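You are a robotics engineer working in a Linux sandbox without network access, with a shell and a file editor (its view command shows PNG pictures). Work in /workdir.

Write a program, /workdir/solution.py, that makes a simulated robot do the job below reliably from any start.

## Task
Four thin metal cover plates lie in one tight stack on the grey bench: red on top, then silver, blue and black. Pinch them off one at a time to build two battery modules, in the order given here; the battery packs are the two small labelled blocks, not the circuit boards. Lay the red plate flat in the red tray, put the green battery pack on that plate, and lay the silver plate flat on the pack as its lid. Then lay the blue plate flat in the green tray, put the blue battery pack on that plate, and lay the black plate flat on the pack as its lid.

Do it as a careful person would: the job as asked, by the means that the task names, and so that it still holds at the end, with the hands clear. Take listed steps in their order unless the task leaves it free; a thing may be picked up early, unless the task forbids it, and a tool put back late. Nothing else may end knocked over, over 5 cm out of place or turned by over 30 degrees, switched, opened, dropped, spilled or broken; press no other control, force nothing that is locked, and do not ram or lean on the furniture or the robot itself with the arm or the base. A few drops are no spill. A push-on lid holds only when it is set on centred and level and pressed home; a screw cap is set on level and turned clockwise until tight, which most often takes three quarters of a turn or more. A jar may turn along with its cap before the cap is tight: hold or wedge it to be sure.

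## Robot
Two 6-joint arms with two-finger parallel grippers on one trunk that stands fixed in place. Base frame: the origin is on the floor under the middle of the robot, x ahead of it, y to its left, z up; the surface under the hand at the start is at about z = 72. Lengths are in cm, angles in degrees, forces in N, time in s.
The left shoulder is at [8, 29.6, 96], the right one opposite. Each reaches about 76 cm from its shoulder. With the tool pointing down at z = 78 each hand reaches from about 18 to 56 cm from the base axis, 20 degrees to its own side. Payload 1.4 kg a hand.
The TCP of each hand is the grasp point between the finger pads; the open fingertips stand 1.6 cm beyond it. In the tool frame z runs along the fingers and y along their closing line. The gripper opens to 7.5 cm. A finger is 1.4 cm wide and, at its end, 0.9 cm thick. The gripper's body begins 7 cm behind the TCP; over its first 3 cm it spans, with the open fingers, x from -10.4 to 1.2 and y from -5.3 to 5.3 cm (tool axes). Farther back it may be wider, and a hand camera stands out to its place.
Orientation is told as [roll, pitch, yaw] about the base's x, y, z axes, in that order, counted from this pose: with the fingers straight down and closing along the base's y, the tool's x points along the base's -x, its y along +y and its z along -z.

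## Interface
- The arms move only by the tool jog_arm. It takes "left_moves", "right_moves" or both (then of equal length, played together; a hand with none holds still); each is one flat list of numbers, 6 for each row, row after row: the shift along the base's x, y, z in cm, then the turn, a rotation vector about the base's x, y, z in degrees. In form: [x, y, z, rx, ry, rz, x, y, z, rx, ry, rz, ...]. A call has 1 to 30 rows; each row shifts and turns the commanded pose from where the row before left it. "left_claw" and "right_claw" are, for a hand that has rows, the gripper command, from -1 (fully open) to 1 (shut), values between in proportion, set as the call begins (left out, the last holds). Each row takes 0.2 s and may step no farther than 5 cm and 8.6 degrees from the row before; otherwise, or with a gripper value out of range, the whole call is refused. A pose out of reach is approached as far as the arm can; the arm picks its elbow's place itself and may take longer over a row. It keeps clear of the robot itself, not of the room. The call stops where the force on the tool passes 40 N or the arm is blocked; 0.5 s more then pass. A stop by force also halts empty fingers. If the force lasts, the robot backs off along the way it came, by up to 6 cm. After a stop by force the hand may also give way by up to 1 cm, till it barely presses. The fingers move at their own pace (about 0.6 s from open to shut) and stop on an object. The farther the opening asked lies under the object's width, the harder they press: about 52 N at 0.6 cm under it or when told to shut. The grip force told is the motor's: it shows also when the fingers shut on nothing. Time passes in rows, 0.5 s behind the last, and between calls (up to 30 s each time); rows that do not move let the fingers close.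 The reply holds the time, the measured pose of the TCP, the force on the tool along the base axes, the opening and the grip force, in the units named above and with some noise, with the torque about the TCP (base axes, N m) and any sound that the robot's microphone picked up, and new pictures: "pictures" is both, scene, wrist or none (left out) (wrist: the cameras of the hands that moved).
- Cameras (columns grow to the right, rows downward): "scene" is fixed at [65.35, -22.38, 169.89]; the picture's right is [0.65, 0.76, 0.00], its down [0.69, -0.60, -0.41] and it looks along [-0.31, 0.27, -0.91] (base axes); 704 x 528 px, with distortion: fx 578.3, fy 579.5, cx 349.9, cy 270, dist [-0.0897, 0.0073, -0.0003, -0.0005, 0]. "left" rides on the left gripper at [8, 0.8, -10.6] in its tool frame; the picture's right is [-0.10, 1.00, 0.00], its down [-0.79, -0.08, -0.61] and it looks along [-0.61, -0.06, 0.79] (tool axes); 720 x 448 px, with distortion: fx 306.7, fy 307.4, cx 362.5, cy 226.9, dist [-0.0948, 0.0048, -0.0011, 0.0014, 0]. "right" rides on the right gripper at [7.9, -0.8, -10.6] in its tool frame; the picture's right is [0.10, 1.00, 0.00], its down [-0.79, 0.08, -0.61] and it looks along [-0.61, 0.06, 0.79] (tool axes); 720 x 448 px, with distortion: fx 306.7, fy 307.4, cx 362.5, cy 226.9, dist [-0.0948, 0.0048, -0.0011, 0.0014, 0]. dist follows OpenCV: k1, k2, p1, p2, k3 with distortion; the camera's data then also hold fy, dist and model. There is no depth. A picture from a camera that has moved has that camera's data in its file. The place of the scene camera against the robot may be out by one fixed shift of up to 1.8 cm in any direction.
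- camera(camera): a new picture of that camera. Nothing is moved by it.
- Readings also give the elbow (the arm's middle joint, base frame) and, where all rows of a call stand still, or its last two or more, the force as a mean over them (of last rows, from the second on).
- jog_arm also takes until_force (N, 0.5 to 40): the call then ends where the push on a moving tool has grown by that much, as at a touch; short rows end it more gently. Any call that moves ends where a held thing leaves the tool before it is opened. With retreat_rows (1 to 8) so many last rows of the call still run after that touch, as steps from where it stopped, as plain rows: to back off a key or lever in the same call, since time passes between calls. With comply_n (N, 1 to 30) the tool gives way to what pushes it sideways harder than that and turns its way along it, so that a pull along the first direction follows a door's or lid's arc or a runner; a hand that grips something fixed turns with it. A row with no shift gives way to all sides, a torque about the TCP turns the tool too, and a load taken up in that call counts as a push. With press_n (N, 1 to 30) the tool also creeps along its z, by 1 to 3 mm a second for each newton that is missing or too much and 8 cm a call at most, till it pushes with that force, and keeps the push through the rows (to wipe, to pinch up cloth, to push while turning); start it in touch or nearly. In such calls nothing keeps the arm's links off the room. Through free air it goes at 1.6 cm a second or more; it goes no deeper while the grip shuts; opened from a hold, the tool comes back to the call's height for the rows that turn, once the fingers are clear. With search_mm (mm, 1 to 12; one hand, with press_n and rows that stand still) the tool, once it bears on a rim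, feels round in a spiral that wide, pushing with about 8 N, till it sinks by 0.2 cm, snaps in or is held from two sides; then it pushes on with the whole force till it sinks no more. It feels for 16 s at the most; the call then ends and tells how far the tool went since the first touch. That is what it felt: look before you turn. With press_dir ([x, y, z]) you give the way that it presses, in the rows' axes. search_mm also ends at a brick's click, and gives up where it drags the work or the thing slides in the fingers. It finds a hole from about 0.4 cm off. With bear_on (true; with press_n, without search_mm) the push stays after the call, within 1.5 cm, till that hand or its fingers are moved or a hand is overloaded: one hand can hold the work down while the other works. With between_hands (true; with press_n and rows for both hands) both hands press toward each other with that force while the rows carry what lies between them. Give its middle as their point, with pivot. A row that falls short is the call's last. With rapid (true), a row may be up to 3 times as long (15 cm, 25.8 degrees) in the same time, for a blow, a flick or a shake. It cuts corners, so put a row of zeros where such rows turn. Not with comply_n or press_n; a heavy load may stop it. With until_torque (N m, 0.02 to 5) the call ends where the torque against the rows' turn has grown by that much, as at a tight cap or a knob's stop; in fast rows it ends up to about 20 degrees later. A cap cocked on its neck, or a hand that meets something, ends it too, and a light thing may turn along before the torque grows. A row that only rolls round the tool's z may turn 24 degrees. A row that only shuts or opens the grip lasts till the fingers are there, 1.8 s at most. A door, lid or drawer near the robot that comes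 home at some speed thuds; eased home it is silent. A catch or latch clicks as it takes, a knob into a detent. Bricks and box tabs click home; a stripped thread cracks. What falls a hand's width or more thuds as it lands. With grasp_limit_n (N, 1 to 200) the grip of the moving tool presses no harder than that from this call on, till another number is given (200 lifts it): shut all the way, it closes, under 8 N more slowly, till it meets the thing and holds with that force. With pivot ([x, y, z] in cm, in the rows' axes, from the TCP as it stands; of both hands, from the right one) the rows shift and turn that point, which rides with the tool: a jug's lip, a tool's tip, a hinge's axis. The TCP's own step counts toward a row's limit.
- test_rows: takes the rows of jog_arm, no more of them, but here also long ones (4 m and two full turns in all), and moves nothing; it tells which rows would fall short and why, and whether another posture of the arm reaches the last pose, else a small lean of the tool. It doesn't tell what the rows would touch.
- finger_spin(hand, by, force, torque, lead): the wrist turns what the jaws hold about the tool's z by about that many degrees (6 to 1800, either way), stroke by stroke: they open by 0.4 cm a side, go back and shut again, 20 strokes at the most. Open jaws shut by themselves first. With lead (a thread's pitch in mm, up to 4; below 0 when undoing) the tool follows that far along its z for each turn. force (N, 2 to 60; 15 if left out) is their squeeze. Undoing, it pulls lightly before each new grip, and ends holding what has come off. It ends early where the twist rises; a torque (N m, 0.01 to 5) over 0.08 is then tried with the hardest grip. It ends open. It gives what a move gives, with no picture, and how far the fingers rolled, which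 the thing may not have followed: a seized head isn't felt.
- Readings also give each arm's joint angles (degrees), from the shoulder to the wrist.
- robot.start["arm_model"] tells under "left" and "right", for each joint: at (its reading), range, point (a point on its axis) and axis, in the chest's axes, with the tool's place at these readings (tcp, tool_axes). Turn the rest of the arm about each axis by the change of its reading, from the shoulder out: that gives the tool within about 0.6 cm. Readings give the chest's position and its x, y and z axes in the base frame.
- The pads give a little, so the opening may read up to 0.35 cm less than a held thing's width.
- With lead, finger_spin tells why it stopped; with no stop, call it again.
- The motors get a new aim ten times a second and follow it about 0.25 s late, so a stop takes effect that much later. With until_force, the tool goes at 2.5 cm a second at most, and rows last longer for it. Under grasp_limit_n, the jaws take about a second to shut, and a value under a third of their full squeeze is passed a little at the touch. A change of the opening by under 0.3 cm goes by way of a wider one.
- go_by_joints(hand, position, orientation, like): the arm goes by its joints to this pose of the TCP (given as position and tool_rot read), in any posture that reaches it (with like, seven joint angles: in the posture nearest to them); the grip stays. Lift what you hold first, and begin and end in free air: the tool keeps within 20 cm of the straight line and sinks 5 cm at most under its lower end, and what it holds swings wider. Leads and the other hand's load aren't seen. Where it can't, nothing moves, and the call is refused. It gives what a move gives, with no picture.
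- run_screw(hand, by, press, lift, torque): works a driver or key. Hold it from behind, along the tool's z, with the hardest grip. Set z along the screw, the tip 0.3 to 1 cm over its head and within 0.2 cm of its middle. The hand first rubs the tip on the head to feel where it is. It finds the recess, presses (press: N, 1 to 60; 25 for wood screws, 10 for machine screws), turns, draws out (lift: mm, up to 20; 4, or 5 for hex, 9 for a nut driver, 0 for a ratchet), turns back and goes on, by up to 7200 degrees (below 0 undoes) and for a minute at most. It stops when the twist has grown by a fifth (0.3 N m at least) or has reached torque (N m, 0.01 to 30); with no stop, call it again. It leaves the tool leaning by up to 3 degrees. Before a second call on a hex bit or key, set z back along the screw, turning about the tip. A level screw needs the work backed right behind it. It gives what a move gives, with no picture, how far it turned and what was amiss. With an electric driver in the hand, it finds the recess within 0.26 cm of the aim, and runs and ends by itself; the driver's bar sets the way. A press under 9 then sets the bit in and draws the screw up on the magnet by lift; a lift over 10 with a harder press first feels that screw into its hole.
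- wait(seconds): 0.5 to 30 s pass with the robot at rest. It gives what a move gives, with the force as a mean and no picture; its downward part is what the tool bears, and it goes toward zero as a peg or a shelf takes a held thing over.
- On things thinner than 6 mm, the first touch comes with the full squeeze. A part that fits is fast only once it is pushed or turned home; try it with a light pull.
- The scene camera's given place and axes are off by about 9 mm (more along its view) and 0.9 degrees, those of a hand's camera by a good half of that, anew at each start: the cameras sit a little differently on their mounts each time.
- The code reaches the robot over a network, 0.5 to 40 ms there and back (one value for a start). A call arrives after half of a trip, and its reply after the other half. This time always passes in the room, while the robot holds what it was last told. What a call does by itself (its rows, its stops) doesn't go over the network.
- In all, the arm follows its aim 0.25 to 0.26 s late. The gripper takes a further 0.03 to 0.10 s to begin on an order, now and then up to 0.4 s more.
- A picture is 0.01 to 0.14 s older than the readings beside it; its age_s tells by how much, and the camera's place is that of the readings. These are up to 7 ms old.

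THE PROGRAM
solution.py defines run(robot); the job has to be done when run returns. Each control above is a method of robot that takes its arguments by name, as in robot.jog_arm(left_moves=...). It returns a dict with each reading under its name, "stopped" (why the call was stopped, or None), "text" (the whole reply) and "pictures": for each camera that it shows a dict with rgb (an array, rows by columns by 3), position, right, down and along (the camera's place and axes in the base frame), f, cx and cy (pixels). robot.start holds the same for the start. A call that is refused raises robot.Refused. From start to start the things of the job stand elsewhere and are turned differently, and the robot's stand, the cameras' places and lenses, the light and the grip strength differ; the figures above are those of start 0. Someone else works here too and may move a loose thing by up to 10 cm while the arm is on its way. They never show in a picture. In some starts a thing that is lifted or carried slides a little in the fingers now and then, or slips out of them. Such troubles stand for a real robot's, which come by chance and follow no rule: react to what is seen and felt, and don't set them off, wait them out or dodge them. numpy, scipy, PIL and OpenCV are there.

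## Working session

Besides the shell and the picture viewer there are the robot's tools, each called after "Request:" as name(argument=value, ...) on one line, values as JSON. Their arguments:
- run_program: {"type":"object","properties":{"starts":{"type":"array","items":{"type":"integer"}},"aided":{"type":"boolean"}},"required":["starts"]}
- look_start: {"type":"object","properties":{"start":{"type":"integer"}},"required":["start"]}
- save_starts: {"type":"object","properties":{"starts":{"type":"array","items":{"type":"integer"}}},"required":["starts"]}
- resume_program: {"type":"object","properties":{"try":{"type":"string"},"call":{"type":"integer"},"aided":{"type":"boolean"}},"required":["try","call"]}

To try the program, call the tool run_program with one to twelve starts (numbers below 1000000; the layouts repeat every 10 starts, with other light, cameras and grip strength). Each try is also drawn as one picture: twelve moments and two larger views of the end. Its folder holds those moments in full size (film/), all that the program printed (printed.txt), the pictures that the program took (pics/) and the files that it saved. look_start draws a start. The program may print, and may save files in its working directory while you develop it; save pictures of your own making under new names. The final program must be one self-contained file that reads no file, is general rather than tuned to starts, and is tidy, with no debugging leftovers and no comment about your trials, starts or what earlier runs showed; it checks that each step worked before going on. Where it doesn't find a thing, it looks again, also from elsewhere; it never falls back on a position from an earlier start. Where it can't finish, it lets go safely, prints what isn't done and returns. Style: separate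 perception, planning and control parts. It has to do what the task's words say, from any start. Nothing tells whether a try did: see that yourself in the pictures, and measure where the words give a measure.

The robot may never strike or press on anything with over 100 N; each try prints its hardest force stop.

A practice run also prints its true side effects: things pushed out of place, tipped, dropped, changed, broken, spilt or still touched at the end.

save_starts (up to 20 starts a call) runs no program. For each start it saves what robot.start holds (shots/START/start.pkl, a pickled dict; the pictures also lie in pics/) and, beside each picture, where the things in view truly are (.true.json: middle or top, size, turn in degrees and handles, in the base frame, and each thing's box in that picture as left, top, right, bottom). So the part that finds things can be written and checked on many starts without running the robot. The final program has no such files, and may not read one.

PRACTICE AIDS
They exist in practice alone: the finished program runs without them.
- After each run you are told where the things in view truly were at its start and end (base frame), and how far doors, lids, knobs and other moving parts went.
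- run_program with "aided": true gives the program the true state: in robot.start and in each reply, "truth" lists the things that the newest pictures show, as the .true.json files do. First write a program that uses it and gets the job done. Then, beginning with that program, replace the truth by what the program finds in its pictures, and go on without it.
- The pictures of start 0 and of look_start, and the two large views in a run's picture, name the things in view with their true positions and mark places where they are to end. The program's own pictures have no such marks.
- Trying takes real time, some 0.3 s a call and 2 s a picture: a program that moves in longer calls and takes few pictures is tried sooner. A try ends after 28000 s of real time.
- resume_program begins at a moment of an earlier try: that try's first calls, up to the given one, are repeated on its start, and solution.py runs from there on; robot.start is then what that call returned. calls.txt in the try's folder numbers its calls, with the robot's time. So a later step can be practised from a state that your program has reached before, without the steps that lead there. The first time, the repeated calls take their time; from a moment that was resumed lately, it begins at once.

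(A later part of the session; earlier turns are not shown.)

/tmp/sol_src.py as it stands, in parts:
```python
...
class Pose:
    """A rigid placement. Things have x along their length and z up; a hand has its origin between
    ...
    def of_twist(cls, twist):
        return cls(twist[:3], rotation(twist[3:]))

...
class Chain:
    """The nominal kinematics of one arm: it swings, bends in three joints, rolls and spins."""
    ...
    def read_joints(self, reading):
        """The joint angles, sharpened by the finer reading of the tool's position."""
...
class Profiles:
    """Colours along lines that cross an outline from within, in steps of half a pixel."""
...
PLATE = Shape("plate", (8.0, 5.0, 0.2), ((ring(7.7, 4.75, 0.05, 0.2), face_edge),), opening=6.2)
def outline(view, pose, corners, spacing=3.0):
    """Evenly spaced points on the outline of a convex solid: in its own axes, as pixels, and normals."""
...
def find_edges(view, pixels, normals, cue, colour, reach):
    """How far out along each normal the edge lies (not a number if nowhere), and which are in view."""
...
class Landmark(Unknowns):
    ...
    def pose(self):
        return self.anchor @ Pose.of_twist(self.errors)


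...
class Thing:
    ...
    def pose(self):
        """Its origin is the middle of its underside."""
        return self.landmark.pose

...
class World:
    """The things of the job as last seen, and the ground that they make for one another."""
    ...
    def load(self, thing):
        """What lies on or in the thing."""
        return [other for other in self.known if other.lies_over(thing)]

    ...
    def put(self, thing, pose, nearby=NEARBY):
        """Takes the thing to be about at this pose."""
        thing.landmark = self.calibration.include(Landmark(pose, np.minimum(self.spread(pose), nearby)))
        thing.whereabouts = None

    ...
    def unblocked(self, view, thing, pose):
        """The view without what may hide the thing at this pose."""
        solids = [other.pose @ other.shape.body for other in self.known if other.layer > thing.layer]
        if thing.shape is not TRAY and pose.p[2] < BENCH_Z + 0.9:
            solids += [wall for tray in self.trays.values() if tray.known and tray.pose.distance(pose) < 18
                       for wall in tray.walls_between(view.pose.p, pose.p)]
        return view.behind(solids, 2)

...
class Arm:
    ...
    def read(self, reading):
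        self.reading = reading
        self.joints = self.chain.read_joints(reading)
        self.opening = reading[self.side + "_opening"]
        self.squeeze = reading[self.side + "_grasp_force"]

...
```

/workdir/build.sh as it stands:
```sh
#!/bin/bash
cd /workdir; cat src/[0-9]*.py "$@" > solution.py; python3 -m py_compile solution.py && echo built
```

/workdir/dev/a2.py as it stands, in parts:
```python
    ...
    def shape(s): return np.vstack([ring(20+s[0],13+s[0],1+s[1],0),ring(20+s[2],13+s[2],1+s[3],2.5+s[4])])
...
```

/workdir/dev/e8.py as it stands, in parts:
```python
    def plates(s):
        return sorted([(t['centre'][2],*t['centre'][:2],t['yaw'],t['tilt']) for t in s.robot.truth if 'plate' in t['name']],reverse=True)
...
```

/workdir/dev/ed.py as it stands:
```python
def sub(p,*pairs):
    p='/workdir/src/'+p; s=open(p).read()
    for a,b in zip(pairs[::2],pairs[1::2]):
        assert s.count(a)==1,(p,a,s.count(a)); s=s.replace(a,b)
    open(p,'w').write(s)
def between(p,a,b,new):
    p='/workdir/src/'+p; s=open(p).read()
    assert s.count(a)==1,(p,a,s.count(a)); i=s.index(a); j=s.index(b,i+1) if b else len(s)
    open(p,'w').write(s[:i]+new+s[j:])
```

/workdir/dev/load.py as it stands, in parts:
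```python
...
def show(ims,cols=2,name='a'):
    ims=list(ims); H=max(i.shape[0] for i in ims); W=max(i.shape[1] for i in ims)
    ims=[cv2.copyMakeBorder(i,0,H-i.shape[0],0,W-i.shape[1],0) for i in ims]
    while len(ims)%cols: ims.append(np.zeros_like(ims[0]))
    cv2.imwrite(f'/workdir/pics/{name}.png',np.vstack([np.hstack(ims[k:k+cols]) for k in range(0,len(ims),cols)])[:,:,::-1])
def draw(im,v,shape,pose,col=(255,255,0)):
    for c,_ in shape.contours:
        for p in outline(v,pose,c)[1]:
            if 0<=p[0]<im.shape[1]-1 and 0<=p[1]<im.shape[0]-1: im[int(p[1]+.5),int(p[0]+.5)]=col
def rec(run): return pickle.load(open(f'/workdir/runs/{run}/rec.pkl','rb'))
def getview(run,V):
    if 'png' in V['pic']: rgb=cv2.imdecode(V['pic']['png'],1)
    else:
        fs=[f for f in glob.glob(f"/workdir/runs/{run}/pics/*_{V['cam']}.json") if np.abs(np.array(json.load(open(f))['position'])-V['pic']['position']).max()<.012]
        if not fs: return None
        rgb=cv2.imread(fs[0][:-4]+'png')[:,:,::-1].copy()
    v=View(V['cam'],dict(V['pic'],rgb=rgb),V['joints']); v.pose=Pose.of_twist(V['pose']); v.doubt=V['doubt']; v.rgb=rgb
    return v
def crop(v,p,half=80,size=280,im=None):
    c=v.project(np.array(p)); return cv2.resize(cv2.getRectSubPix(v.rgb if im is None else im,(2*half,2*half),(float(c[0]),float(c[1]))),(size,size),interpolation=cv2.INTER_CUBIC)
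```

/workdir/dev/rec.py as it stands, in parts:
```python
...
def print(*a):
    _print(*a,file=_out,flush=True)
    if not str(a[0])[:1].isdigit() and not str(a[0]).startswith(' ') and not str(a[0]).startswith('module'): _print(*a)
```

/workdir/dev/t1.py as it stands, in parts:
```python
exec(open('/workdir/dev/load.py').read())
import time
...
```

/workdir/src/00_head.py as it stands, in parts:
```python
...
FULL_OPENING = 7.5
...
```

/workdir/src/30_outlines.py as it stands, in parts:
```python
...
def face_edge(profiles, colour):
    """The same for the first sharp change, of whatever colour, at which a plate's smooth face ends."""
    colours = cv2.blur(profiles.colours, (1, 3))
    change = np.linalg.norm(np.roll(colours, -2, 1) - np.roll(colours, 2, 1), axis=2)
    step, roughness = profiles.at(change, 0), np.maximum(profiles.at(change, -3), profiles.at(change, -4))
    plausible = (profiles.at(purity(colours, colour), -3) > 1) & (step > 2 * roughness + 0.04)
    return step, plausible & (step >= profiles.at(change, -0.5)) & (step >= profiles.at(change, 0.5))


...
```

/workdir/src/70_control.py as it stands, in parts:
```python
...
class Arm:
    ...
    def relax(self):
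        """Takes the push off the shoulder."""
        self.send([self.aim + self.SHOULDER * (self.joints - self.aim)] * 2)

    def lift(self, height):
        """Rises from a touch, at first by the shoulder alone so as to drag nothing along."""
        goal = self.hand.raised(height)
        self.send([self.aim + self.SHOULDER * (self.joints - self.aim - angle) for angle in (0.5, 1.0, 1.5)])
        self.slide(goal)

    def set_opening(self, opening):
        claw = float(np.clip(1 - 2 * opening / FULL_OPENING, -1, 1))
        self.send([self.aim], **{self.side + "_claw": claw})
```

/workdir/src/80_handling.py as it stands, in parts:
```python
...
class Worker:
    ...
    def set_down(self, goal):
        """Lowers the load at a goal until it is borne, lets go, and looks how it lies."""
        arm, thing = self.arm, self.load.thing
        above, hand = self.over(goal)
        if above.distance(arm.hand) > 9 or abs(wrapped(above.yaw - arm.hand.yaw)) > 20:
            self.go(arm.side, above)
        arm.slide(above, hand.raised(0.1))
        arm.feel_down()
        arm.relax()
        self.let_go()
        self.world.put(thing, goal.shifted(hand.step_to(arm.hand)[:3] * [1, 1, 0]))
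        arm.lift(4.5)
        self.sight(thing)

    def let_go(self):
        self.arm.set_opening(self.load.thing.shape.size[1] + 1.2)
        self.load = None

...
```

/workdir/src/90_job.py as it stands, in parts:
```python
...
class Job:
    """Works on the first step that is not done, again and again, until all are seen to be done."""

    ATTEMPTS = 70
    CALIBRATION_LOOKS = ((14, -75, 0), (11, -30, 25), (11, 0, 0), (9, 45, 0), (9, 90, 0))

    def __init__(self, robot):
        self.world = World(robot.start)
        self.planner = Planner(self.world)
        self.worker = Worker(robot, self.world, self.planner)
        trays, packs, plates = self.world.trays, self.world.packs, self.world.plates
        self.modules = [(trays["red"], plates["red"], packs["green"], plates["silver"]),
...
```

Request:
run_program(starts=[6], aided=true)

```text
start 6: the program ran to its end; ended at 1709 s after 876 calls; force stops 0; side effects: none; picture: runs/013_start6/film.png
truly, at the start (base frame, cm): aluminium plate middle [44.0, -27.0, 72.7], turned -90.0 degrees; red rework tray middle [43.3, 8.1, 73.2], turned 19.0 degrees; battery pack middle [33.9, 29.2, 73.1], turned 44.0 degrees; aluminium plate middle [44.0, -27.0, 72.5], turned -90.0 degrees; aluminium plate middle [44.0, -27.0, 72.3], turned -90.0 degrees; green pass tray middle [47.2, -12.3, 73.2], turned -4.0 degrees; battery pack middle [60.3, 13.8, 73.1], turned -31.0 degrees; aluminium plate middle [44.0, -27.0, 72.1], turned -90.0 degrees; inspect button middle [65.0, 37.0, 78.7], slid to -0.0 (shut 0.0, open 0.4); test button middle [59.2, -44.0, 77.2], slid to -0.0 (shut 0.0, open 0.4); flash button middle [59.2, -49.0, 77.2], slid to -0.0 (shut 0.0, open 0.4); engrave button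 middle [65.0, 45.0, 78.7], slid to -0.0 (shut 0.0, open 0.4)
truly, at the end (base frame, cm): aluminium plate middle [41.8, 7.8, 72.5], turned -56.0 degrees; red rework tray middle [43.8, 8.5, 73.2], turned 19.0 degrees; battery pack middle [29.4, 29.3, 73.1], turned 34.0 degrees; aluminium plate middle [44.1, -27.0, 72.5], turned -90.0 degrees; aluminium plate middle [44.0, -27.0, 72.3], turned -90.0 degrees; green pass tray middle [47.2, -12.3, 73.2], turned -4.0 degrees; battery pack middle [60.3, 13.8, 73.1], turned -31.0 degrees; aluminium plate middle [44.0, -27.0, 72.1], turned -90.0 degrees; flash button middle [59.2, -49.0, 77.2], slid to -0.0 (shut 0.0, open 0.4); test button middle [59.2, -44.0, 77.2], slid to -0.0 (shut 0.0, open 0.4); engrave button middle [65.0, 45.0, 78.7], slid to -0.0 (shut 0.0, open 0.4); main switch middle [65.0, 55.0, 79.1], turned to 0.0 degrees (shut 0.0, open 90.0); inspect button middle [65.0, 37.0, 78.7], slid to -0.0 (shut 0.0, open 0.4); circuit board middle [58.0, -27.0, 72.9], turned -86.0 degrees; tester lid clamp middle [67.1, -61.8, 81.7], turned to 90.0 degrees (shut 0.0, open 90.0); hex key middle [65.5, -31.0, 72.2], turned -85.0 degrees
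truly, parts that move: inspect button slides from 0 (shut) to 4 (open) mm: -0 at the start, -0 to -0 on the way, -0 at the end; test button slides from 0 (shut) to 4 (open) mm: -0 at the start, -0 to -0 on the way, -0 at the end; flash button slides from 0 (shut) to 4 (open) mm: -0 at the start, -0 to -0 on the way, -0 at the end; engrave button slides from 0 (shut) to 4 (open) mm: -0 at the start, -0 to -0 on the way, -0 at the end; main switch turns from 0 (shut) to 90 (open) degrees: 0 at the start, 0 to 0 on the way, 0 at the end; tester lid clamp turns from 0 (shut) to 90 (open) degrees: 90 at the start, 90 to 90 on the way, 90 at the end; kitchen scale tare button slides from 0 (shut) to 2 (open) mm: -0 at the start, -0 to -0 on the way, -0 at the end; tester lid turns from 0 (shut) to 100 (open) degrees: -0 at the start, -0 to -0 on the way, -0 at the end
the red plate is not where it was
the red plate is not where it was
the red plate is not where it was
the red plate is not where it was
the red plate is not where it was
the green pack has moved
the red plate is not where it was
the red plate is not where it was
the red plate is not where it was
the red plate is not where it was
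the red plate is not where it was
the red plate is not where it was
the red plate is not where it was
the red plate is not where it was
the red plate is not where it was
the red plate is not where it was
the red plate is not where it was
the red plate is not where it was
the red plate is not where it was
the red plate is not where it was
the red plate is not where it was
the red plate is not where it was
the red plate is not where it was
the red plate is not where it was
the red plate is not where it was
the red plate is not where it was
the red plate is not where it was
the red plate is not where it was
the red plate is not where it was
the red plate is not where it was
the red plate is not where it was
the red plate is not where it was
the red plate is not where it was
the red plate is not where it was
Not done: the green pack on the red plate.
Not done: the silver plate on the green pack.
Not done: the blue plate on the green tray.
Not done: the blue pack on the blue plate.
Not done: the black plate on the blue pack.
end n876 t1708 cpu 454
```

```bash
cd /workdir; head -120 runs/013_start6/out.txt | cut -c1-170
```

```text
  look v0 scene n5 t7 cpu 0.1
    seek the red tray True cpu 0.4 merit 1.00 vis 1.00 at [44.45  6.   72.  ] err [ 0.62 -2.31  0.05] yaw 0 tilt 0/0
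    seek the green tray True cpu 0.3 merit 1.00 vis 1.00 at [ 47.82 -14.55  72.  ] err [ 0.46 -1.87  0.05] yaw 0 tilt 0/0
    seek the green pack True cpu 2.8 merit 1.00 vis 1.00 at [34.14 27.11 72.  ] err [ 0.21 -2.12 -0.  ] yaw -0 tilt 0/0
    seek the blue pack True cpu 3.1 merit 0.99 vis 1.00 at [60.64 12.05 72.  ] err [ 0.29 -1.67 -0.  ] yaw 1 tilt 0/0
    seek the red plate True cpu 5.5 merit 1.05 vis 1.00 at [ 44.68 -28.86  72.6 ] err [ 0.76 -1.59  0.  ] yaw 1 tilt 0/0
  look v1 left n8 t26 cpu 0.2
  look v2 left n10 t29 cpu 0.2
  look v3 left n12 t32 cpu 0.2
  look v4 left n14 t35 cpu 0.2
  look v5 left n16 t38 cpu 0.2
  look v6 right n19 t49 cpu 0.3
  look v7 right n21 t52 cpu 0.3
  look v8 right n23 t54 cpu 0.3
  look v9 right n25 t59 cpu 0.2
  look v10 right n27 t62 cpu 0.1
  module cpu 0.5 [ -2.   -0.    0.4  -0.   -0.  105. ]
 TAKE the red plate n27 t62 right shallow cost 0.3 [  0.     0.     0.09   0.     0.   180.  ]
  look v11 right n30 t66 cpu 0.0
    track the red plate True vis 1.00 sup 1.00 sur 1 err [0.1  0.08 0.  ] yaw -0 tilt 0/0
  look v12 right n32 t68 cpu 0.1
    track the red plate True vis 1.00 sup 1.00 sur 4 err [ 0.08  0.19 -0.  ] yaw 0 tilt 0/0
  look v13 right n48 t88 cpu 0.1
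    track the red plate False vis 0.86 sup 0.53 sur 0 err [ 0.08  0.19 -0.  ] yaw 0 tilt 0/0
    seek the red plate False cpu 6.9 merit 0.56 vis 0.86 at [ 44.08 -26.73  72.6 ] 
the red plate is not where it was
 FIND the red plate n49 [ 33.08  55.08 -37.81 -15.81]
  look v14 right n54 t104 cpu 0.2
    seek the red plate True cpu 1.4 merit 1.05 vis 1.00 at [ 44.06 -27.08  72.6 ] err [ 0.06 -0.09  0.  ] yaw -0 tilt 0/0
  look v15 right n56 t108 cpu 0.2
    track the red plate True vis 1.00 sup 1.00 sur 3 err [0.06 0.04 0.  ] yaw 0 tilt 0/0
  module cpu 0.9 [ -2.   -0.    0.4  -0.    0.  105. ]
 TAKE the red plate n56 t108 right shallow cost 0.3 [  0.     0.     0.09   0.     0.   180.  ]
  look v16 right n59 t115 cpu 0.1
    track the red plate True vis 1.00 sup 1.00 sur 1 err [0.09 0.09 0.  ] yaw -0 tilt 0/0
  look v17 right n61 t117 cpu 0.1
    track the red plate True vis 1.00 sup 1.00 sur 1 err [ 0.09  0.11 -0.  ] yaw -0 tilt 0/0
  look v18 right n77 t137 cpu 0.1
    track the red plate False vis 0.87 sup 0.55 sur 1 err [ 0.09  0.11 -0.  ] yaw -0 tilt 0/0
    seek the red plate False cpu 5.8 merit 0.57 vis 0.87 at [ 44.07 -26.73  72.6 ] 
the red plate is not where it was
 FIND the red plate n78 [ 33.09  55.09 -37.89 -15.89]
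  look v19 right n83 t153 cpu 0.3
    seek the red plate False cpu 5.7 merit 0.58 vis 0.74 at [ 43.97 -26.82  72.6 ] 
  look v20 right n86 t161 cpu 0.2
    seek the red plate True cpu 1.7 merit 1.05 vis 1.00 at [ 44.08 -27.06  72.6 ] err [ 0.09 -0.06  0.  ] yaw -0 tilt 0/0
  look v21 right n88 t165 cpu 0.3
    track the red plate True vis 1.00 sup 1.00 sur 4 err [0.06 0.06 0.  ] yaw 0 tilt 0/0
  module cpu 0.8 [ -2.   -0.    0.4  -0.   -0.  105. ]
 TAKE the red plate n88 t165 right shallow cost 0.3 [  0.     0.     0.09   0.     0.   180.  ]
  look v22 right n91 t172 cpu 0.1
    track the red plate True vis 1.00 sup 1.00 sur 1 err [0.06 0.09 0.  ] yaw 0 tilt 0/0
  look v23 right n93 t174 cpu 0.1
    track the red plate True vis 1.00 sup 1.00 sur 1 err [ 0.07  0.12 -0.  ] yaw 0 tilt 0/0
  look v24 right n110 t195 cpu 0.0
    track the red plate True vis 0.95 sup 0.63 sur 3 err [ 0.08  0.13 -0.  ] yaw 0 tilt 0/0
  felt -0.28 [ 0.    0.   -0.28  0.24 -0.   -0.  ]
  pinch True n115 t206 [-0.02 -0.01 -0.14  0.04  0.04  0.19] 4.9 16.4
  look v25 right n118 t210 cpu 0.1
  look v26 right n120 t214 cpu 0.3
  let go n123 t219 [-0.12 -0.16  0.07 -0.39 -0.08  0.06]
    track the red tray False vis 0.73 sup 0.54 sur 10 err [-0.42 -0.34  0.04] yaw -0 tilt 0/0
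    seek the red tray True cpu 0.6 merit 0.91 vis 0.75 at [43.87  8.59 72.  ] err [0.07 0.09 0.06] yaw -0 tilt 0/0
  look v27 right n127 t223 cpu 0.7
    track the red plate True vis 1.00 sup 1.00 sur 0 err [ 0.02  0.2  -0.  ] yaw -0 tilt 0/0
  RESULT the red plate [ 0.23 -0.55  0.   -0.01 -0.07 -0.28]
 TAKE the green pack n127 t223 left deep cost 0.0 [  0.     0.     0.65   0.     0.   180.  ]
  look v28 left n131 t235 cpu 0.0
    track the green pack True vis 1.00 sup 0.98 sur 2 err [-0.26  0.07 -0.  ] yaw -1 tilt 0/0
  look v29 left n133 t237 cpu 0.1
    track the green pack True vis 1.00 sup 0.98 sur 1 err [-0.26  0.04 -0.  ] yaw -1 tilt 0/0
  clasp True n135 t241 [-0.18 -0.11 -0.13 -0.35  0.35  0.31] 3.72 33.9
  look v30 left n139 t247 cpu 0.3
    track the red plate False vis 0.83 sup 0.26 sur 0 err [ 0.    0.18 -0.  ] yaw -0 tilt 0/0
    seek the red plate False cpu 2.9 merit 0.49 vis 1.00 at [36.21  8.6  74.51] 
the red plate is not where it was
  let go n143 t258 [-0.1  -0.08  0.01 -0.25  0.37  0.08]
  look v31 left n147 t263 cpu 0.1
    track the green pack True vis 1.00 sup 0.98 sur 0 err [-0.16  0.16 -0.  ] yaw 0 tilt 0/0
  RESULT the green pack [ 0.08  0.06 -0.   -0.   -0.04 -0.14]
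 FIND the red plate n147 [30.82 52.82 -3.02 18.98]
  look v32 left n150 t270 cpu 0.3
    seek the red plate True cpu 1.4 merit 1.00 vis 1.00 at [41.79  7.77 72.4 ] err [-0.02 -0.05 -0.  ] yaw -0 tilt 0/0
  look v33 left n152 t275 cpu 0.6
    track the red plate True vis 0.89 sup 0.86 sur 2 err [-0.01  0.05 -0.01] yaw -0 tilt 0/0
 TAKE the green pack n152 t275 left deep cost 0.0 [  0.     0.     0.65   0.     0.   180.  ]
  look v34 left n155 t280 cpu 0.1
    track the green pack True vis 1.00 sup 1.00 sur 1 err [-0.13  0.14 -0.01] yaw 0 tilt 0/0
  look v35 left n157 t283 cpu 0.0
    track the green pack True vis 1.00 sup 0.99 sur 1 err [-0.13  0.13 -0.01] yaw 0 tilt 0/0
  clasp True n159 t286 [-0.3  -0.25 -0.06 -0.34  0.56  0.19] 3.71 34.1
  look v36 left n163 t293 cpu 0.3
    track the red plate False vis 0.72 sup 0.20 sur 0 err [-0.04  0.04 -0.01] yaw -0 tilt 0/0
    seek the red plate False cpu 2.6 merit 0.49 vis 1.00 at [36.18  8.57 74.52] 
the red plate is not where it was
  let go n167 t303 [-0.2  -0.22 -0.03 -0.33  0.52  0.12]
  look v37 left n171 t307 cpu 0.1
    track the green pack True vis 1.00 sup 0.99 sur 0 err [-0.08  0.02 -0.01] yaw -0 tilt 0/0
  RESULT the green pack [ 0.17  0.18 -0.   -0.01 -0.04 -0.24]
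 FIND the red plate n171 [30.79 52.79 -3.15 18.85]
  look v38 left n174 t312 cpu 0.7
    seek the red plate True cpu 1.2 merit 1.00 vis 1.00 at [41.83  7.88 72.4 ] err [ 0.02  0.1  -0.  ] yaw -0 tilt 0/0
  look v39 left n176 t316 cpu 0.6
    track the red plate True vis 0.86 sup 0.88 sur 2 err [-0.04  0.1  -0.  ] yaw -0 tilt 0/0
 TAKE the green pack n176 t316 left deep cost 0.0 [  0.     0.     0.65   0.     0.   180.  ]
  look v40 left n179 t321 cpu 0.0
    track the green pack True vis 1.00 sup 1.00 sur 1 err [-0.08  0.04 -0.01] yaw 0 tilt 0/0
  look v41 left n181 t323 cpu 0.1
    track the green pack True vis 1.00 sup 0.98 sur 1 err [-0.08  0.05 -0.01] yaw 0 tilt 0/0
  clasp True n183 t327 [ 0.02 -0.07 -0.03  0.03 -0.15 -0.06] 3.71 34.1
  look v42 left n187 t333 cpu 0.4
    track the red plate False vis 0.81 sup 0.26 sur 0 err [-0.06  0.08 -0.  ] yaw -0 tilt 0/0
    seek the red plate False cpu 3.2 merit 0.48 vis 1.00 at [36.18  8.58 74.16] 
the red plate is not where it was
  let go n191 t344 [-0.11 -0.25  0.01 -0.1   0.18 -0.09]
  look v43 left n195 t349 cpu 0.1
    track the green pack True vis 1.00 sup 1.00 sur 0 err [-0.11  0.05 -0.01] yaw -0 tilt 0/0
  RESULT the green pack [ 0.09  0.23 -0.   -0.   -0.04 -0.25]
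 FIND the red plate n195 [30.76 52.76 -3.11 18.89]
  look v44 left n198 t354 cpu 0.4
```

```bash
cd /workdir; cat >> dev/load.py <<'E'
def world_of(r,V):
    st=dict(r['start']); W=World(st)
    for t in W.things:
        if str(t) in V['things']:
            tw,layer,ns=V['things'][str(t)]; W.put(t,Pose.of_twist(tw)); t.layer=layer
            if not ns: t.stacked_on=()
    return W
def gv(run,r,i):
    V=r['views'][i]; v=getview(run,V)
    if 'hidden' in V: v.hidden=cv2.imdecode(V['hidden'],0)
    return v,world_of(r,V),V
def annotated(v,W,hid=True):
    im=v.rgb.copy()
    if hid: cv2.drawContours(im,cv2.findContours(v.hidden,cv2.RETR_LIST,cv2.CHAIN_APPROX_NONE)[0],-1,(255,0,255),1)
    for t in W.known: draw(im,v,t.shape,t.pose)
    return im
E
cat > dev/sv.py <<'E'
exec(open('/workdir/dev/load.py').read())
run=sys.argv[1]; r=rec(run); ims=[]
for i in sys.argv[2:]:
    v,W,V=gv(run,r,int(i.rstrip('r'))); im=v.rgb.copy() if i.endswith('r') else annotated(v,W); cv2.putText(im,i,(5,20),0,.7,(255,255,0),2); ims.append(im)
show(ims,2 if len(ims)>1 else 1)
E
python3 dev/sv.py 013_start6 13 26 27 30; python3 - <<'E'
import pickle
r=pickle.load(open('/workdir/runs/013_start6/rec.pkl','rb'))
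for i in (24,25,26,27,28,32):
    print(i,[(t['centre'],t['yaw']) for t in r['views'][i]['truth'] if t['name'].startswith('red')])
for i in range(119,127): print(i+1,r['log'][i][0],r['log'][i][2].get('right_position'),r['log'][i][2].get('right_contact_force'))
E
```

```text
24 [([43.3, 8.1, 73.2], 19.0)]
25 [([43.3, 8.1, 73.2], 19.0)]
26 [([43.3, 8.1, 73.2], 19.0)]
27 [([43.8, 8.5, 73.2], 19.0)]
28 [([43.8, 8.5, 73.2], 19.0)]
32 [([43.8, 8.5, 73.2], 19.0)]
120 camera None None
121 jog_arm [41.11, 7.97, 74.12] [-3.4, -4.1, 2.2]
122 jog_arm [41.08, 8.02, 74.15] [3.9, 2.5, 2.7]
123 jog_arm [41.12, 8.0, 74.17] [2.3, 1.0, 0.8]
124 jog_arm [41.16, 8.07, 74.17] [3.1, 2.2, 0.3]
125 jog_arm [41.25, 8.07, 74.34] [3.5, 1.8, -0.8]
126 jog_arm [41.04, 7.98, 78.21] [0.4, 0.0, -1.4]
127 camera None None
```

View /workdir/pics/a.png

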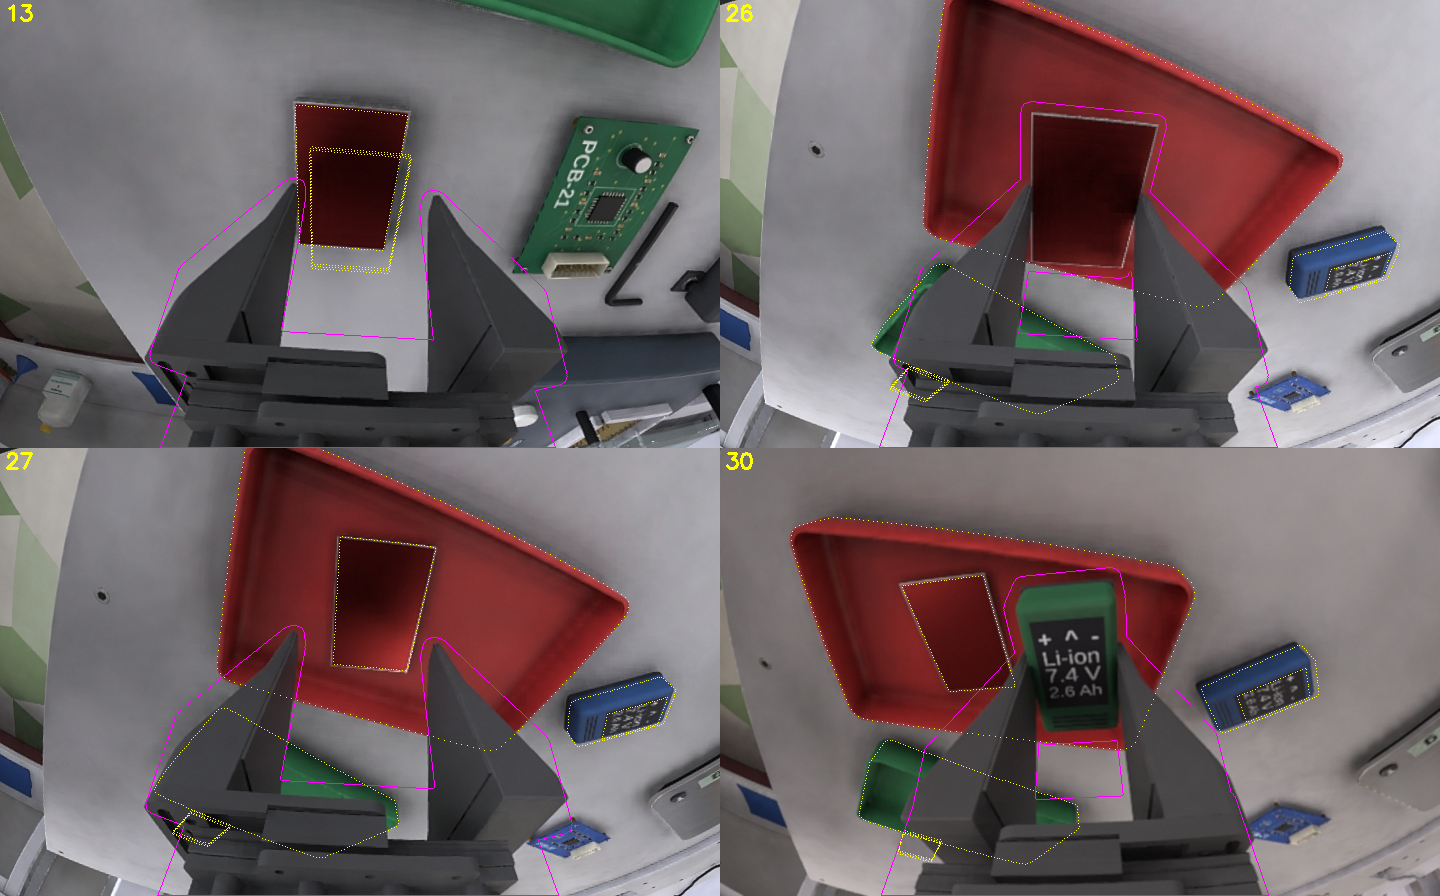

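```bash
cd /workdir; cat > dev/t2.py <<'E'
exec(open('/workdir/dev/load.py').read())
run='013_start6'; r=rec(run); ims=[]
for i in (13,30):
    v,W,V=gv(run,r,i); t=W.plates['red']; c=W.unblocked(v,t,t.pose)
    pts,pix,nor=outline(c,t.pose,PLATE.contours[0][0]); off,vis=find_edges(c,pix,nor,face_edge,'red',4)
    print(np.round(off[::4],1))
    P=Profiles(c,pix,nor,8); im=np.nan_to_num(P.colours*160).clip(0,255).astype(np.uint8); im=cv2.resize(im,None,fx=6,fy=3,interpolation=cv2.INTER_NEAREST)
    for k,o in enumerate(off):
        if np.isfinite(o): cv2.circle(im,(int((o+13)*12+3),3*k+1),1,(0,255,0),-1)
    ims.append(im); ims.append(crop(v,t.pose.p,90,540))
show(ims,4)
E
python3 dev/t2.py
```

```text
[ 0.1  0.1 -0.1  0.2  0.2  0.2  0.3  0.2  0.3  0.3  0.1  0.5 -1.2 -0.9 -1.  -0.9 -1.  -0.9 -0.6  nan  nan  nan  nan  nan  nan  nan  nan  nan  nan  nan  nan  nan  nan  nan  nan  nan  nan  nan  nan
  nan]
[-0.8 -0.9 -0.8 -1.  -1.  -1.  -1.1 -1.   nan  nan  nan  nan  nan  nan  nan  nan  nan  nan  nan  nan  nan  nan  nan  nan  nan  nan  nan  nan  nan  nan  nan  nan  nan]
```

```bash
cd /workdir; python3 - <<'E'
exec(open('dev/ed.py').read())
sub('30_outlines.py','colours = cv2.blur(profiles.colours, (1, 3))','colours = sum(np.roll(profiles.colours, shift, 0) for shift in (-1, 0, 1)) / 3')
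sub('70_control.py','self.SHOULDER * (self.joints - self.aim)] * 2)','self.SHOULDER * (self.joints - self.aim - 0.3)] * 2)')
sub('80_handling.py','self.arm.set_opening(self.load.thing.shape.size[1] + 1.2)','self.arm.set_opening(self.load.thing.shape.size[1] + (0.6 if self.load.grip.shallow else 1.2))',
'''        arm.lift(4.5)
''','''        arm.lift(4.5)
        arm.set_opening(FULL_OPENING)
''')
sub('90_job.py','ATTEMPTS = 70','ATTEMPTS = 25')
E
./build.sh dev/rec.py dev/hook.py; python3 dev/t2.py
```

```text
built
[ 0.1  0.1 -0.1  0.2  0.2  0.2  0.3  0.2  0.3  0.3  0.1  0.5 -1.2 -0.9 -1.  -0.9 -1.  -0.9 -0.6  nan  nan  nan  nan  nan  nan -0.1  0.1 -0.1  0.3  0.3  0.2  1.9  1.9  1.9  2.   2.1  2.3  2.2  2.2
  2.4]
[-0.5 -0.9 -0.8 -1.  -1.  -1.  -1.1 -1.   nan  nan  nan  nan  nan -1.2 -1.3 -1.1 -0.1  0.1 -0.1 -0.  -0.1 -0.1 -0.1 -0.1 -0.2 -0.5  0.3  0.4  0.5  0.6  0.5  0.4  0.3]
```

Request:
run_program(starts=[6], aided=true)

```text
start 6: the program ran to its end; ended at 522 s after 286 calls; force stops 0; side effects: none; picture: runs/014_start6/film.png
truly, at the start (base frame, cm): aluminium plate middle [44.0, -27.0, 72.7], turned -90.0 degrees; red rework tray middle [43.3, 8.1, 73.2], turned 19.0 degrees; battery pack middle [33.9, 29.2, 73.1], turned 44.0 degrees; aluminium plate middle [44.0, -27.0, 72.5], turned -90.0 degrees; aluminium plate middle [44.0, -27.0, 72.3], turned -90.0 degrees; green pass tray middle [47.2, -12.3, 73.2], turned -4.0 degrees; battery pack middle [60.3, 13.8, 73.1], turned -31.0 degrees; aluminium plate middle [44.0, -27.0, 72.1], turned -90.0 degrees; inspect button middle [65.0, 37.0, 78.7], slid to -0.0 (shut 0.0, open 0.4); test button middle [59.2, -44.0, 77.2], slid to -0.0 (shut 0.0, open 0.4); flash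 button middle [59.2, -49.0, 77.2], slid to -0.0 (shut 0.0, open 0.4); engrave button middle [65.0, 45.0, 78.7], slid to -0.0 (shut 0.0, open 0.4)
truly, at the end (base frame, cm): aluminium plate middle [41.6, 7.3, 72.5], turned -56.0 degrees; red rework tray middle [43.5, 8.3, 73.2], turned 19.0 degrees; aluminium plate middle [41.4, 7.6, 74.9], turned -56.0 degrees; aluminium plate middle [45.3, -12.1, 72.5], turned -49.0 degrees; green pass tray middle [47.4, -12.1, 73.2], turned -4.0 degrees; battery pack middle [45.4, -12.0, 73.7], turned -138.0 degrees; aluminium plate middle [44.9, -12.4, 74.9], turned -47.0 degrees; flash button middle [59.2, -49.0, 77.2], slid to -0.0 (shut 0.0, open 0.4); test button middle [59.2, -44.0, 77.2], slid to -0.0 (shut 0.0, open 0.4); engrave button middle [65.0, 45.0, 78.7], slid to -0.0 (shut 0.0, open 0.4); main switch middle [65.0, 55.0, 79.1], turned to 0.0 degrees (shut 0.0, open 90.0); inspect button middle [65.0, 37.0, 78.7], slid to -0.0 (shut 0.0, open 0.4); circuit board middle [58.0, -27.0, 72.9], turned -86.0 degrees; tester lid clamp middle [67.1, -61.8, 81.7], turned to 90.0 degrees (shut 0.0, open 90.0); hex key middle [65.5, -31.0, 72.2], turned -85.0 degrees; tester lid middle [72.8, -52.0, 80.0], turned to -0.0 degrees (shut 0.0, open 100.0)
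truly, parts that move: inspect button slides from 0 (shut) to 4 (open) mm: -0 at the start, -0 to -0 on the way, -0 at the end; test button slides from 0 (shut) to 4 (open) mm: -0 at the start, -0 to -0 on the way, -0 at the end; flash button slides from 0 (shut) to 4 (open) mm: -0 at the start, -0 to -0 on the way, -0 at the end; engrave button slides from 0 (shut) to 4 (open) mm: -0 at the start, -0 to -0 on the way, -0 at the end; main switch turns from 0 (shut) to 90 (open) degrees: 0 at the start, 0 to 0 on the way, 0 at the end; tester lid clamp turns from 0 (shut) to 90 (open) degrees: 90 at the start, 90 to 90 on the way, 90 at the end; kitchen scale tare button slides from 0 (shut) to 2 (open) mm: -0 at the start, -0 to -0 on the way, -0 at the end; tester lid turns from 0 (shut) to 100 (open) degrees: -0 at the start, -0 to -0 on the way, -0 at the end
the right hand does not settle
end n286 t522 cpu 50
```

```bash
cd /workdir; grep -v "look v" runs/014_start6/out.txt | tail -n +6 | cut -c1-150
```

```text
  module cpu 1.0 [ -2.    0.    0.4   0.    0.  105. ]
 TAKE the red plate n27 t65 right shallow cost 0.3 [  0.     0.     0.09   0.     0.   180.  ]
    track the red plate True vis 1.00 sup 1.00 sur 1 err [0.12 0.07 0.  ] yaw 0 tilt 0/0
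    track the red plate True vis 1.00 sup 1.00 sur 3 err [0.1  0.17 0.  ] yaw 0 tilt 0/0
    track the red plate True vis 0.87 sup 0.99 sur 1 err [0.2  0.19 0.  ] yaw 0 tilt 0/0
  felt -0.31 [-0.    0.   -0.31  0.28 -0.   -0.  ]
  pinch True n63 t129 [-0.04 -0.1  -0.15 -0.35  0.07 -0.02] 4.89 17.0
  let go n71 t142 [ 0.17 -0.17 -0.01 -0.23 -0.43 -0.09]
    track the red plate True vis 1.00 sup 1.00 sur 0 err [-0.14 -0.08 -0.  ] yaw -0 tilt 0/0
  RESULT the red plate [-0.16  0.15 -0.    0.   -0.03 -0.22]
 TAKE the green pack n76 t147 left deep cost 0.0 [  0.     0.     0.65   0.     0.   180.  ]
    track the green pack True vis 1.00 sup 0.99 sur 2 err [-0.42 -0.09 -0.  ] yaw -1 tilt 0/0
    track the green pack True vis 1.00 sup 1.00 sur 1 err [-0.42 -0.11 -0.  ] yaw -1 tilt 0/0
  clasp True n84 t164 [-0.35 -0.14 -0.14 -0.29  0.38 -0.09] 3.7 34.0
    track the red plate True vis 0.82 sup 0.99 sur 4 err [-0.16 -0.09 -0.  ] yaw -0 tilt 0/0
  let go n92 t177 [-0.24  0.04 -0.24 -0.1   0.47 -0.07]
    track the green pack True vis 1.00 sup 0.89 sur 0 err [-0.18 -0.03 -0.  ] yaw -0 tilt 0/0
  RESULT the green pack [ 0.32 -0.18  0.   -0.   -0.04 -0.09]
 TAKE the silver plate n97 t183 right shallow cost 0.3 [  0.     0.     0.09   0.     0.   180.  ]
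    track the silver plate True vis 1.00 sup 0.94 sur 1 err [-0.21  0.18  0.  ] yaw 0 tilt 0/0
    track the silver plate True vis 1.00 sup 0.93 sur 3 err [-0.21  0.11  0.  ] yaw 0 tilt 0/0
    track the silver plate True vis 0.90 sup 0.83 sur 1 err [-0.21  0.1   0.  ] yaw 0 tilt 0/0
  felt -0.40 [ 0.   -0.   -0.4  -0.08  0.    0.  ]
  pinch True n125 t234 [-0.08  0.1  -0.13  0.12 -0.01  0.01] 4.94 16.7
    track the green pack True vis 0.56 sup 0.99 sur 0 err [-0.17 -0.02 -0.  ] yaw -0 tilt 0/0
  let go n134 t248 [-0.01 -0.09 -0.05 -0.22 -0.16  0.15]
    track the silver plate True vis 1.00 sup 0.74 sur 8 err [-0.2  -0.07  0.01] yaw 0 tilt 0/0
  RESULT the silver plate [ 0.09  0.22  0.01 -0.    0.03  0.39]
  module cpu 2.0 [  2.    0.    0.4  -0.   -0.  135. ]
 TAKE the blue plate n139 t254 right shallow cost 0.3 [  0.     0.     0.09   0.     0.   180.  ]
    track the blue plate True vis 1.00 sup 0.83 sur 0 err [-0.21  0.02  0.  ] yaw 0 tilt 0/0
    track the blue plate True vis 1.00 sup 0.93 sur 0 err [-0.21  0.03 -0.  ] yaw 0 tilt 0/0
    track the blue plate True vis 0.88 sup 0.96 sur 1 err [-0.11  0.06 -0.  ] yaw 0 tilt 0/0
  felt -0.39 [-0.    0.   -0.39 -0.78 -0.    0.  ]
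  pinch True n159 t285 [ 0.03  0.07 -0.1   0.15 -0.03  0.12] 4.91 16.8
  let go n168 t297 [-0.09 -0.07 -0.   -0.35 -0.03 -0.13]
    track the blue plate True vis 1.00 sup 0.98 sur 2 err [-0.18 -0.04  0.01] yaw 0 tilt 0/0
  RESULT the blue plate [-0.06  0.08  0.    0.01 -0.06  0.59]
 TAKE the blue pack n173 t302 left deep cost 5.4 [  0.36   0.     1.08  -6.9  -23.97  -1.47]
    track the blue pack True vis 1.00 sup 0.97 sur 4 err [-0.31 -0.36 -0.01] yaw -0 tilt 0/0
    track the blue pack True vis 1.00 sup 0.89 sur 1 err [-0.29 -0.38 -0.01] yaw -0 tilt 0/0
  clasp True n181 t319 [ 0.12  0.3  -0.02  0.49  0.11 -0.05] 3.74 40.0
    track the blue plate True vis 0.78 sup 0.98 sur 2 err [-0.2  -0.07  0.01] yaw 0 tilt 0/0
  let go n188 t334 [-0.01  0.05  0.4  -0.22  0.54  0.16]
    track the blue pack True vis 1.00 sup 0.67 sur 1 err [-0.38 -0.13  0.01] yaw 1 tilt 0/0
  RESULT the blue pack [-0.08 -0.03 -0.    0.01  0.06  2.11]
 TAKE the black plate n193 t340 right shallow cost 0.3 [  0.     0.     0.09   0.     0.   180.  ]
    track the black plate True vis 1.00 sup 1.00 sur 1 err [-0.11  0.21 -0.  ] yaw 0 tilt 0/0
    track the black plate True vis 1.00 sup 1.00 sur 0 err [-0.12  0.2  -0.  ] yaw 0 tilt 0/0
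    track the black plate True vis 0.87 sup 0.99 sur 0 err [-0.12  0.18 -0.  ] yaw 0 tilt 0/0
  felt -0.36 [ 0.   -0.   -0.36 -0.57 -0.    0.  ]
the right hand does not settle
 TAKE the black plate n238 t435 right shallow cost 0.3 [  0.     0.     0.09   0.     0.   180.  ]
    track the black plate True vis 1.00 sup 1.00 sur 0 err [-0.11  0.18 -0.  ] yaw 0 tilt 0/0
    track the black plate True vis 1.00 sup 1.00 sur 0 err [-0.11  0.18 -0.  ] yaw 0 tilt 0/0
    track the black plate True vis 0.87 sup 0.99 sur 2 err [-0.12  0.17 -0.  ] yaw 0 tilt 0/0
  felt -0.35 [ 0.   -0.   -0.35 -0.35  0.   -0.  ]
  pinch True n266 t478 [-0.   -0.   -0.12  0.08  0.04 -0.11] 4.87 16.9
    track the blue pack True vis 0.95 sup 0.68 sur 2 err [-0.33 -0.09  0.01] yaw 1 tilt 0/0
  let go n274 t491 [-0.08 -0.4   0.01 -0.69  0.21 -0.05]
    track the black plate True vis 1.00 sup 1.00 sur 1 err [-0.12 -0.03  0.  ] yaw -0 tilt 0/0
  RESULT the black plate [ 0.05 -0.44 -0.   -0.    0.03 -0.18]
    track the silver plate True vis 0.86 sup 0.80 sur 3 err [-0.22 -0.08  0.01] yaw -0 tilt 0/0
    track the black plate True vis 1.00 sup 1.00 sur 1 err [-0.1  -0.    0.01] yaw 0 tilt 0/0
end n286 t522 cpu 50
```

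View /workdir/runs/014_start6/film.png

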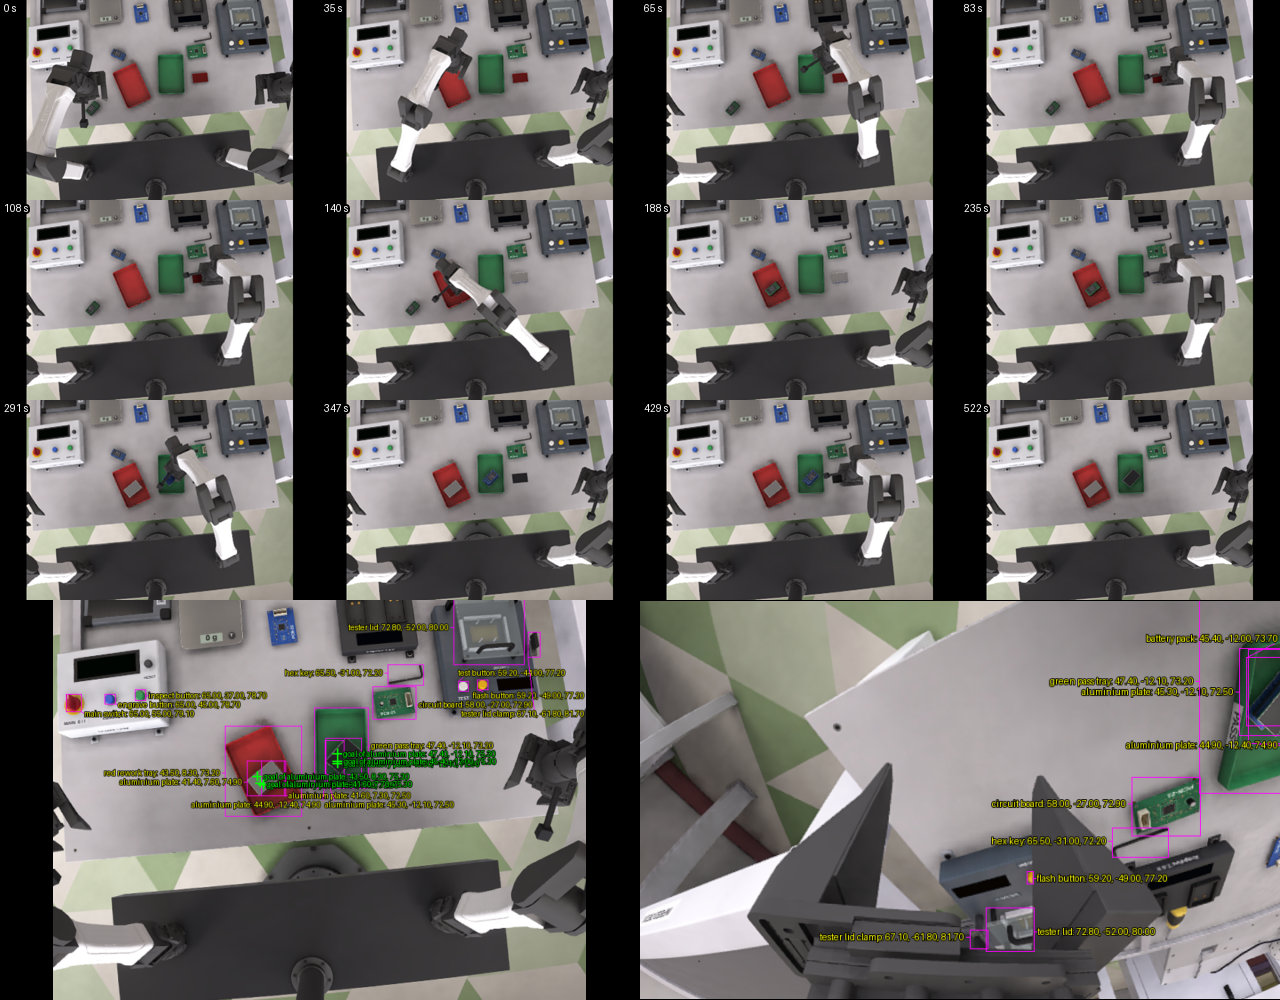

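```bash
cd /workdir; cat > dev/t3.py <<'E'
exec(open('/workdir/dev/load.py').read())
r=rec(sys.argv[1]); a,b=int(sys.argv[2]),int(sys.argv[3]); side=sys.argv[4] if len(sys.argv)>4 else 'right'
ch=Chain(r['start'],side)
for i in range(a,b):
    n,k,o=r['log'][i-1]
    if n=='camera': print(i,'cam'); continue
    print(i,len(k.get(side+'_moves',[]))//6,k.get(side+'_claw',''),o[side+'_position'],ch.read_joints(o),o[side+'_contact_force'],o[side+'_opening'])
E
python3 dev/t3.py 014_start6 208 238
```

```text
208 2  [42.67, -26.59, 73.58] [ -0.61  41.37 108.1   31.16  92.07  87.81] [-4.4, -0.1, 7.0] 4.4
209 3  [42.93, -26.6, 74.07] [ -0.6   40.41 108.4   30.9   92.1   87.79] [1.1, -0.6, -1.8] 4.38
210 4  [42.6, -26.59, 74.9] [ -0.53  39.35 107.79  33.67  92.23  87.9 ] [0.0, -0.2, -1.6] 4.38
211 1 -0.6533333333333333 [42.61, -26.59, 74.91] [ -0.51  39.33 107.81  33.63  92.28  87.86] [0.8, -0.1, -1.5] 6.2
212 cam
213 10  [43.61, -26.73, 73.58] [ -0.79  42.91 105.03  32.8   92.11  87.62] [1.1, 0.7, 0.8] 6.2
214 10  [43.7, -26.6, 73.5] [ -0.67  43.07 105.    32.49  91.91  87.67] [-1.6, -0.1, -0.6] 6.2
215 10  [43.85, -26.79, 73.5] [ -0.96  43.19 104.76  32.47  91.91  87.58] [4.4, -0.4, -0.9] 6.2
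216 10  [43.78, -26.67, 73.53] [ -0.79  43.09 104.88  32.51  91.9   87.62] [3.4, -0.5, 1.9] 6.19
217 10  [43.65, -26.65, 73.54] [ -0.74  43.12 104.78  32.95  91.93  87.6 ] [5.8, -0.5, -0.1] 6.19
218 10  [43.85, -26.72, 73.49] [ -0.86  43.21 104.75  32.46  91.88  87.58] [3.4, -0.7, 0.1] 6.19
219 10  [43.74, -26.7, 73.53] [ -0.84  43.21 104.64  32.9   91.88  87.59] [1.0, 0.0, -0.8] 6.19
220 10  [43.65, -26.74, 73.53] [ -0.92  43.24 104.6   33.18  91.83  87.61] [0.0, -0.9, 0.5] 6.19
221 10  [43.86, -26.79, 73.52] [ -1.    43.27 104.58  32.69  91.81  87.51] [5.2, -0.6, -0.4] 6.19
222 10  [43.91, -26.8, 73.52] [ -0.97  43.28 104.54  32.63  91.91  87.57] [4.6, -0.7, -1.4] 6.19
223 10  [43.76, -26.7, 73.52] [ -0.85  43.19 104.72  32.71  91.83  87.48] [-3.0, -0.4, 0.3] 6.19
224 10  [43.78, -26.75, 73.52] [ -0.94  43.18 104.75  32.63  91.82  87.48] [-1.2, 0.4, -0.4] 6.19
225 10  [43.56, -26.72, 73.55] [ -0.89  43.17 104.68  33.28  91.83  87.47] [-2.8, -0.7, 0.2] 6.19
226 10  [43.73, -26.71, 73.5] [ -0.88  43.25 104.67  32.79  91.82  87.27] [-4.0, 0.6, 1.0] 6.19
227 10  [43.75, -26.74, 73.55] [ -0.92  43.26 104.5   33.03  91.82  87.3 ] [3.2, 0.9, -2.1] 6.19
228 10  [43.82, -26.71, 73.52] [ -0.88  43.3  104.51  32.81  91.82  87.27] [-0.5, 0.3, -0.5] 6.19
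229 10  [43.9, -26.73, 73.49] [ -0.91  43.41 104.37  32.79  91.82  87.41] [-3.3, -0.4, 0.9] 6.19
230 10  [43.86, -26.79, 73.52] [ -1.    43.17 104.78  32.42  91.81  87.41] [5.0, -0.3, -0.3] 6.19
231 10  [43.52, -26.78, 73.54] [ -0.99  42.99 105.07  32.87  91.83  87.37] [3.0, 0.8, -1.6] 6.21
232 10  [43.64, -26.69, 73.55] [ -0.84  43.16 104.71  33.03  91.83  87.39] [2.9, -0.1, -0.5] 6.21
233 10  [43.84, -26.73, 73.49] [ -0.91  43.2  104.79  32.4   91.81  87.4 ] [-1.2, 0.4, 0.5] 6.21
234 10  [43.72, -26.72, 73.52] [ -0.9   43.11 104.89  32.6   91.81  87.41] [4.5, 0.1, -0.9] 6.21
235 10  [43.6, -26.74, 73.52] [ -0.89  43.03 105.02  32.72  91.91  87.42] [-2.1, -0.1, -0.7] 6.21
236 10  [43.59, -26.79, 73.52] [ -0.98  43.16 104.79  33.03  91.87  87.38] [-4.1, -0.4, 1.5] 6.21
237 10  [43.91, -26.78, 73.5] [ -0.96  43.32 104.51  32.6   91.86  87.37] [-0.2, -0.3, 0.0] 6.21
```

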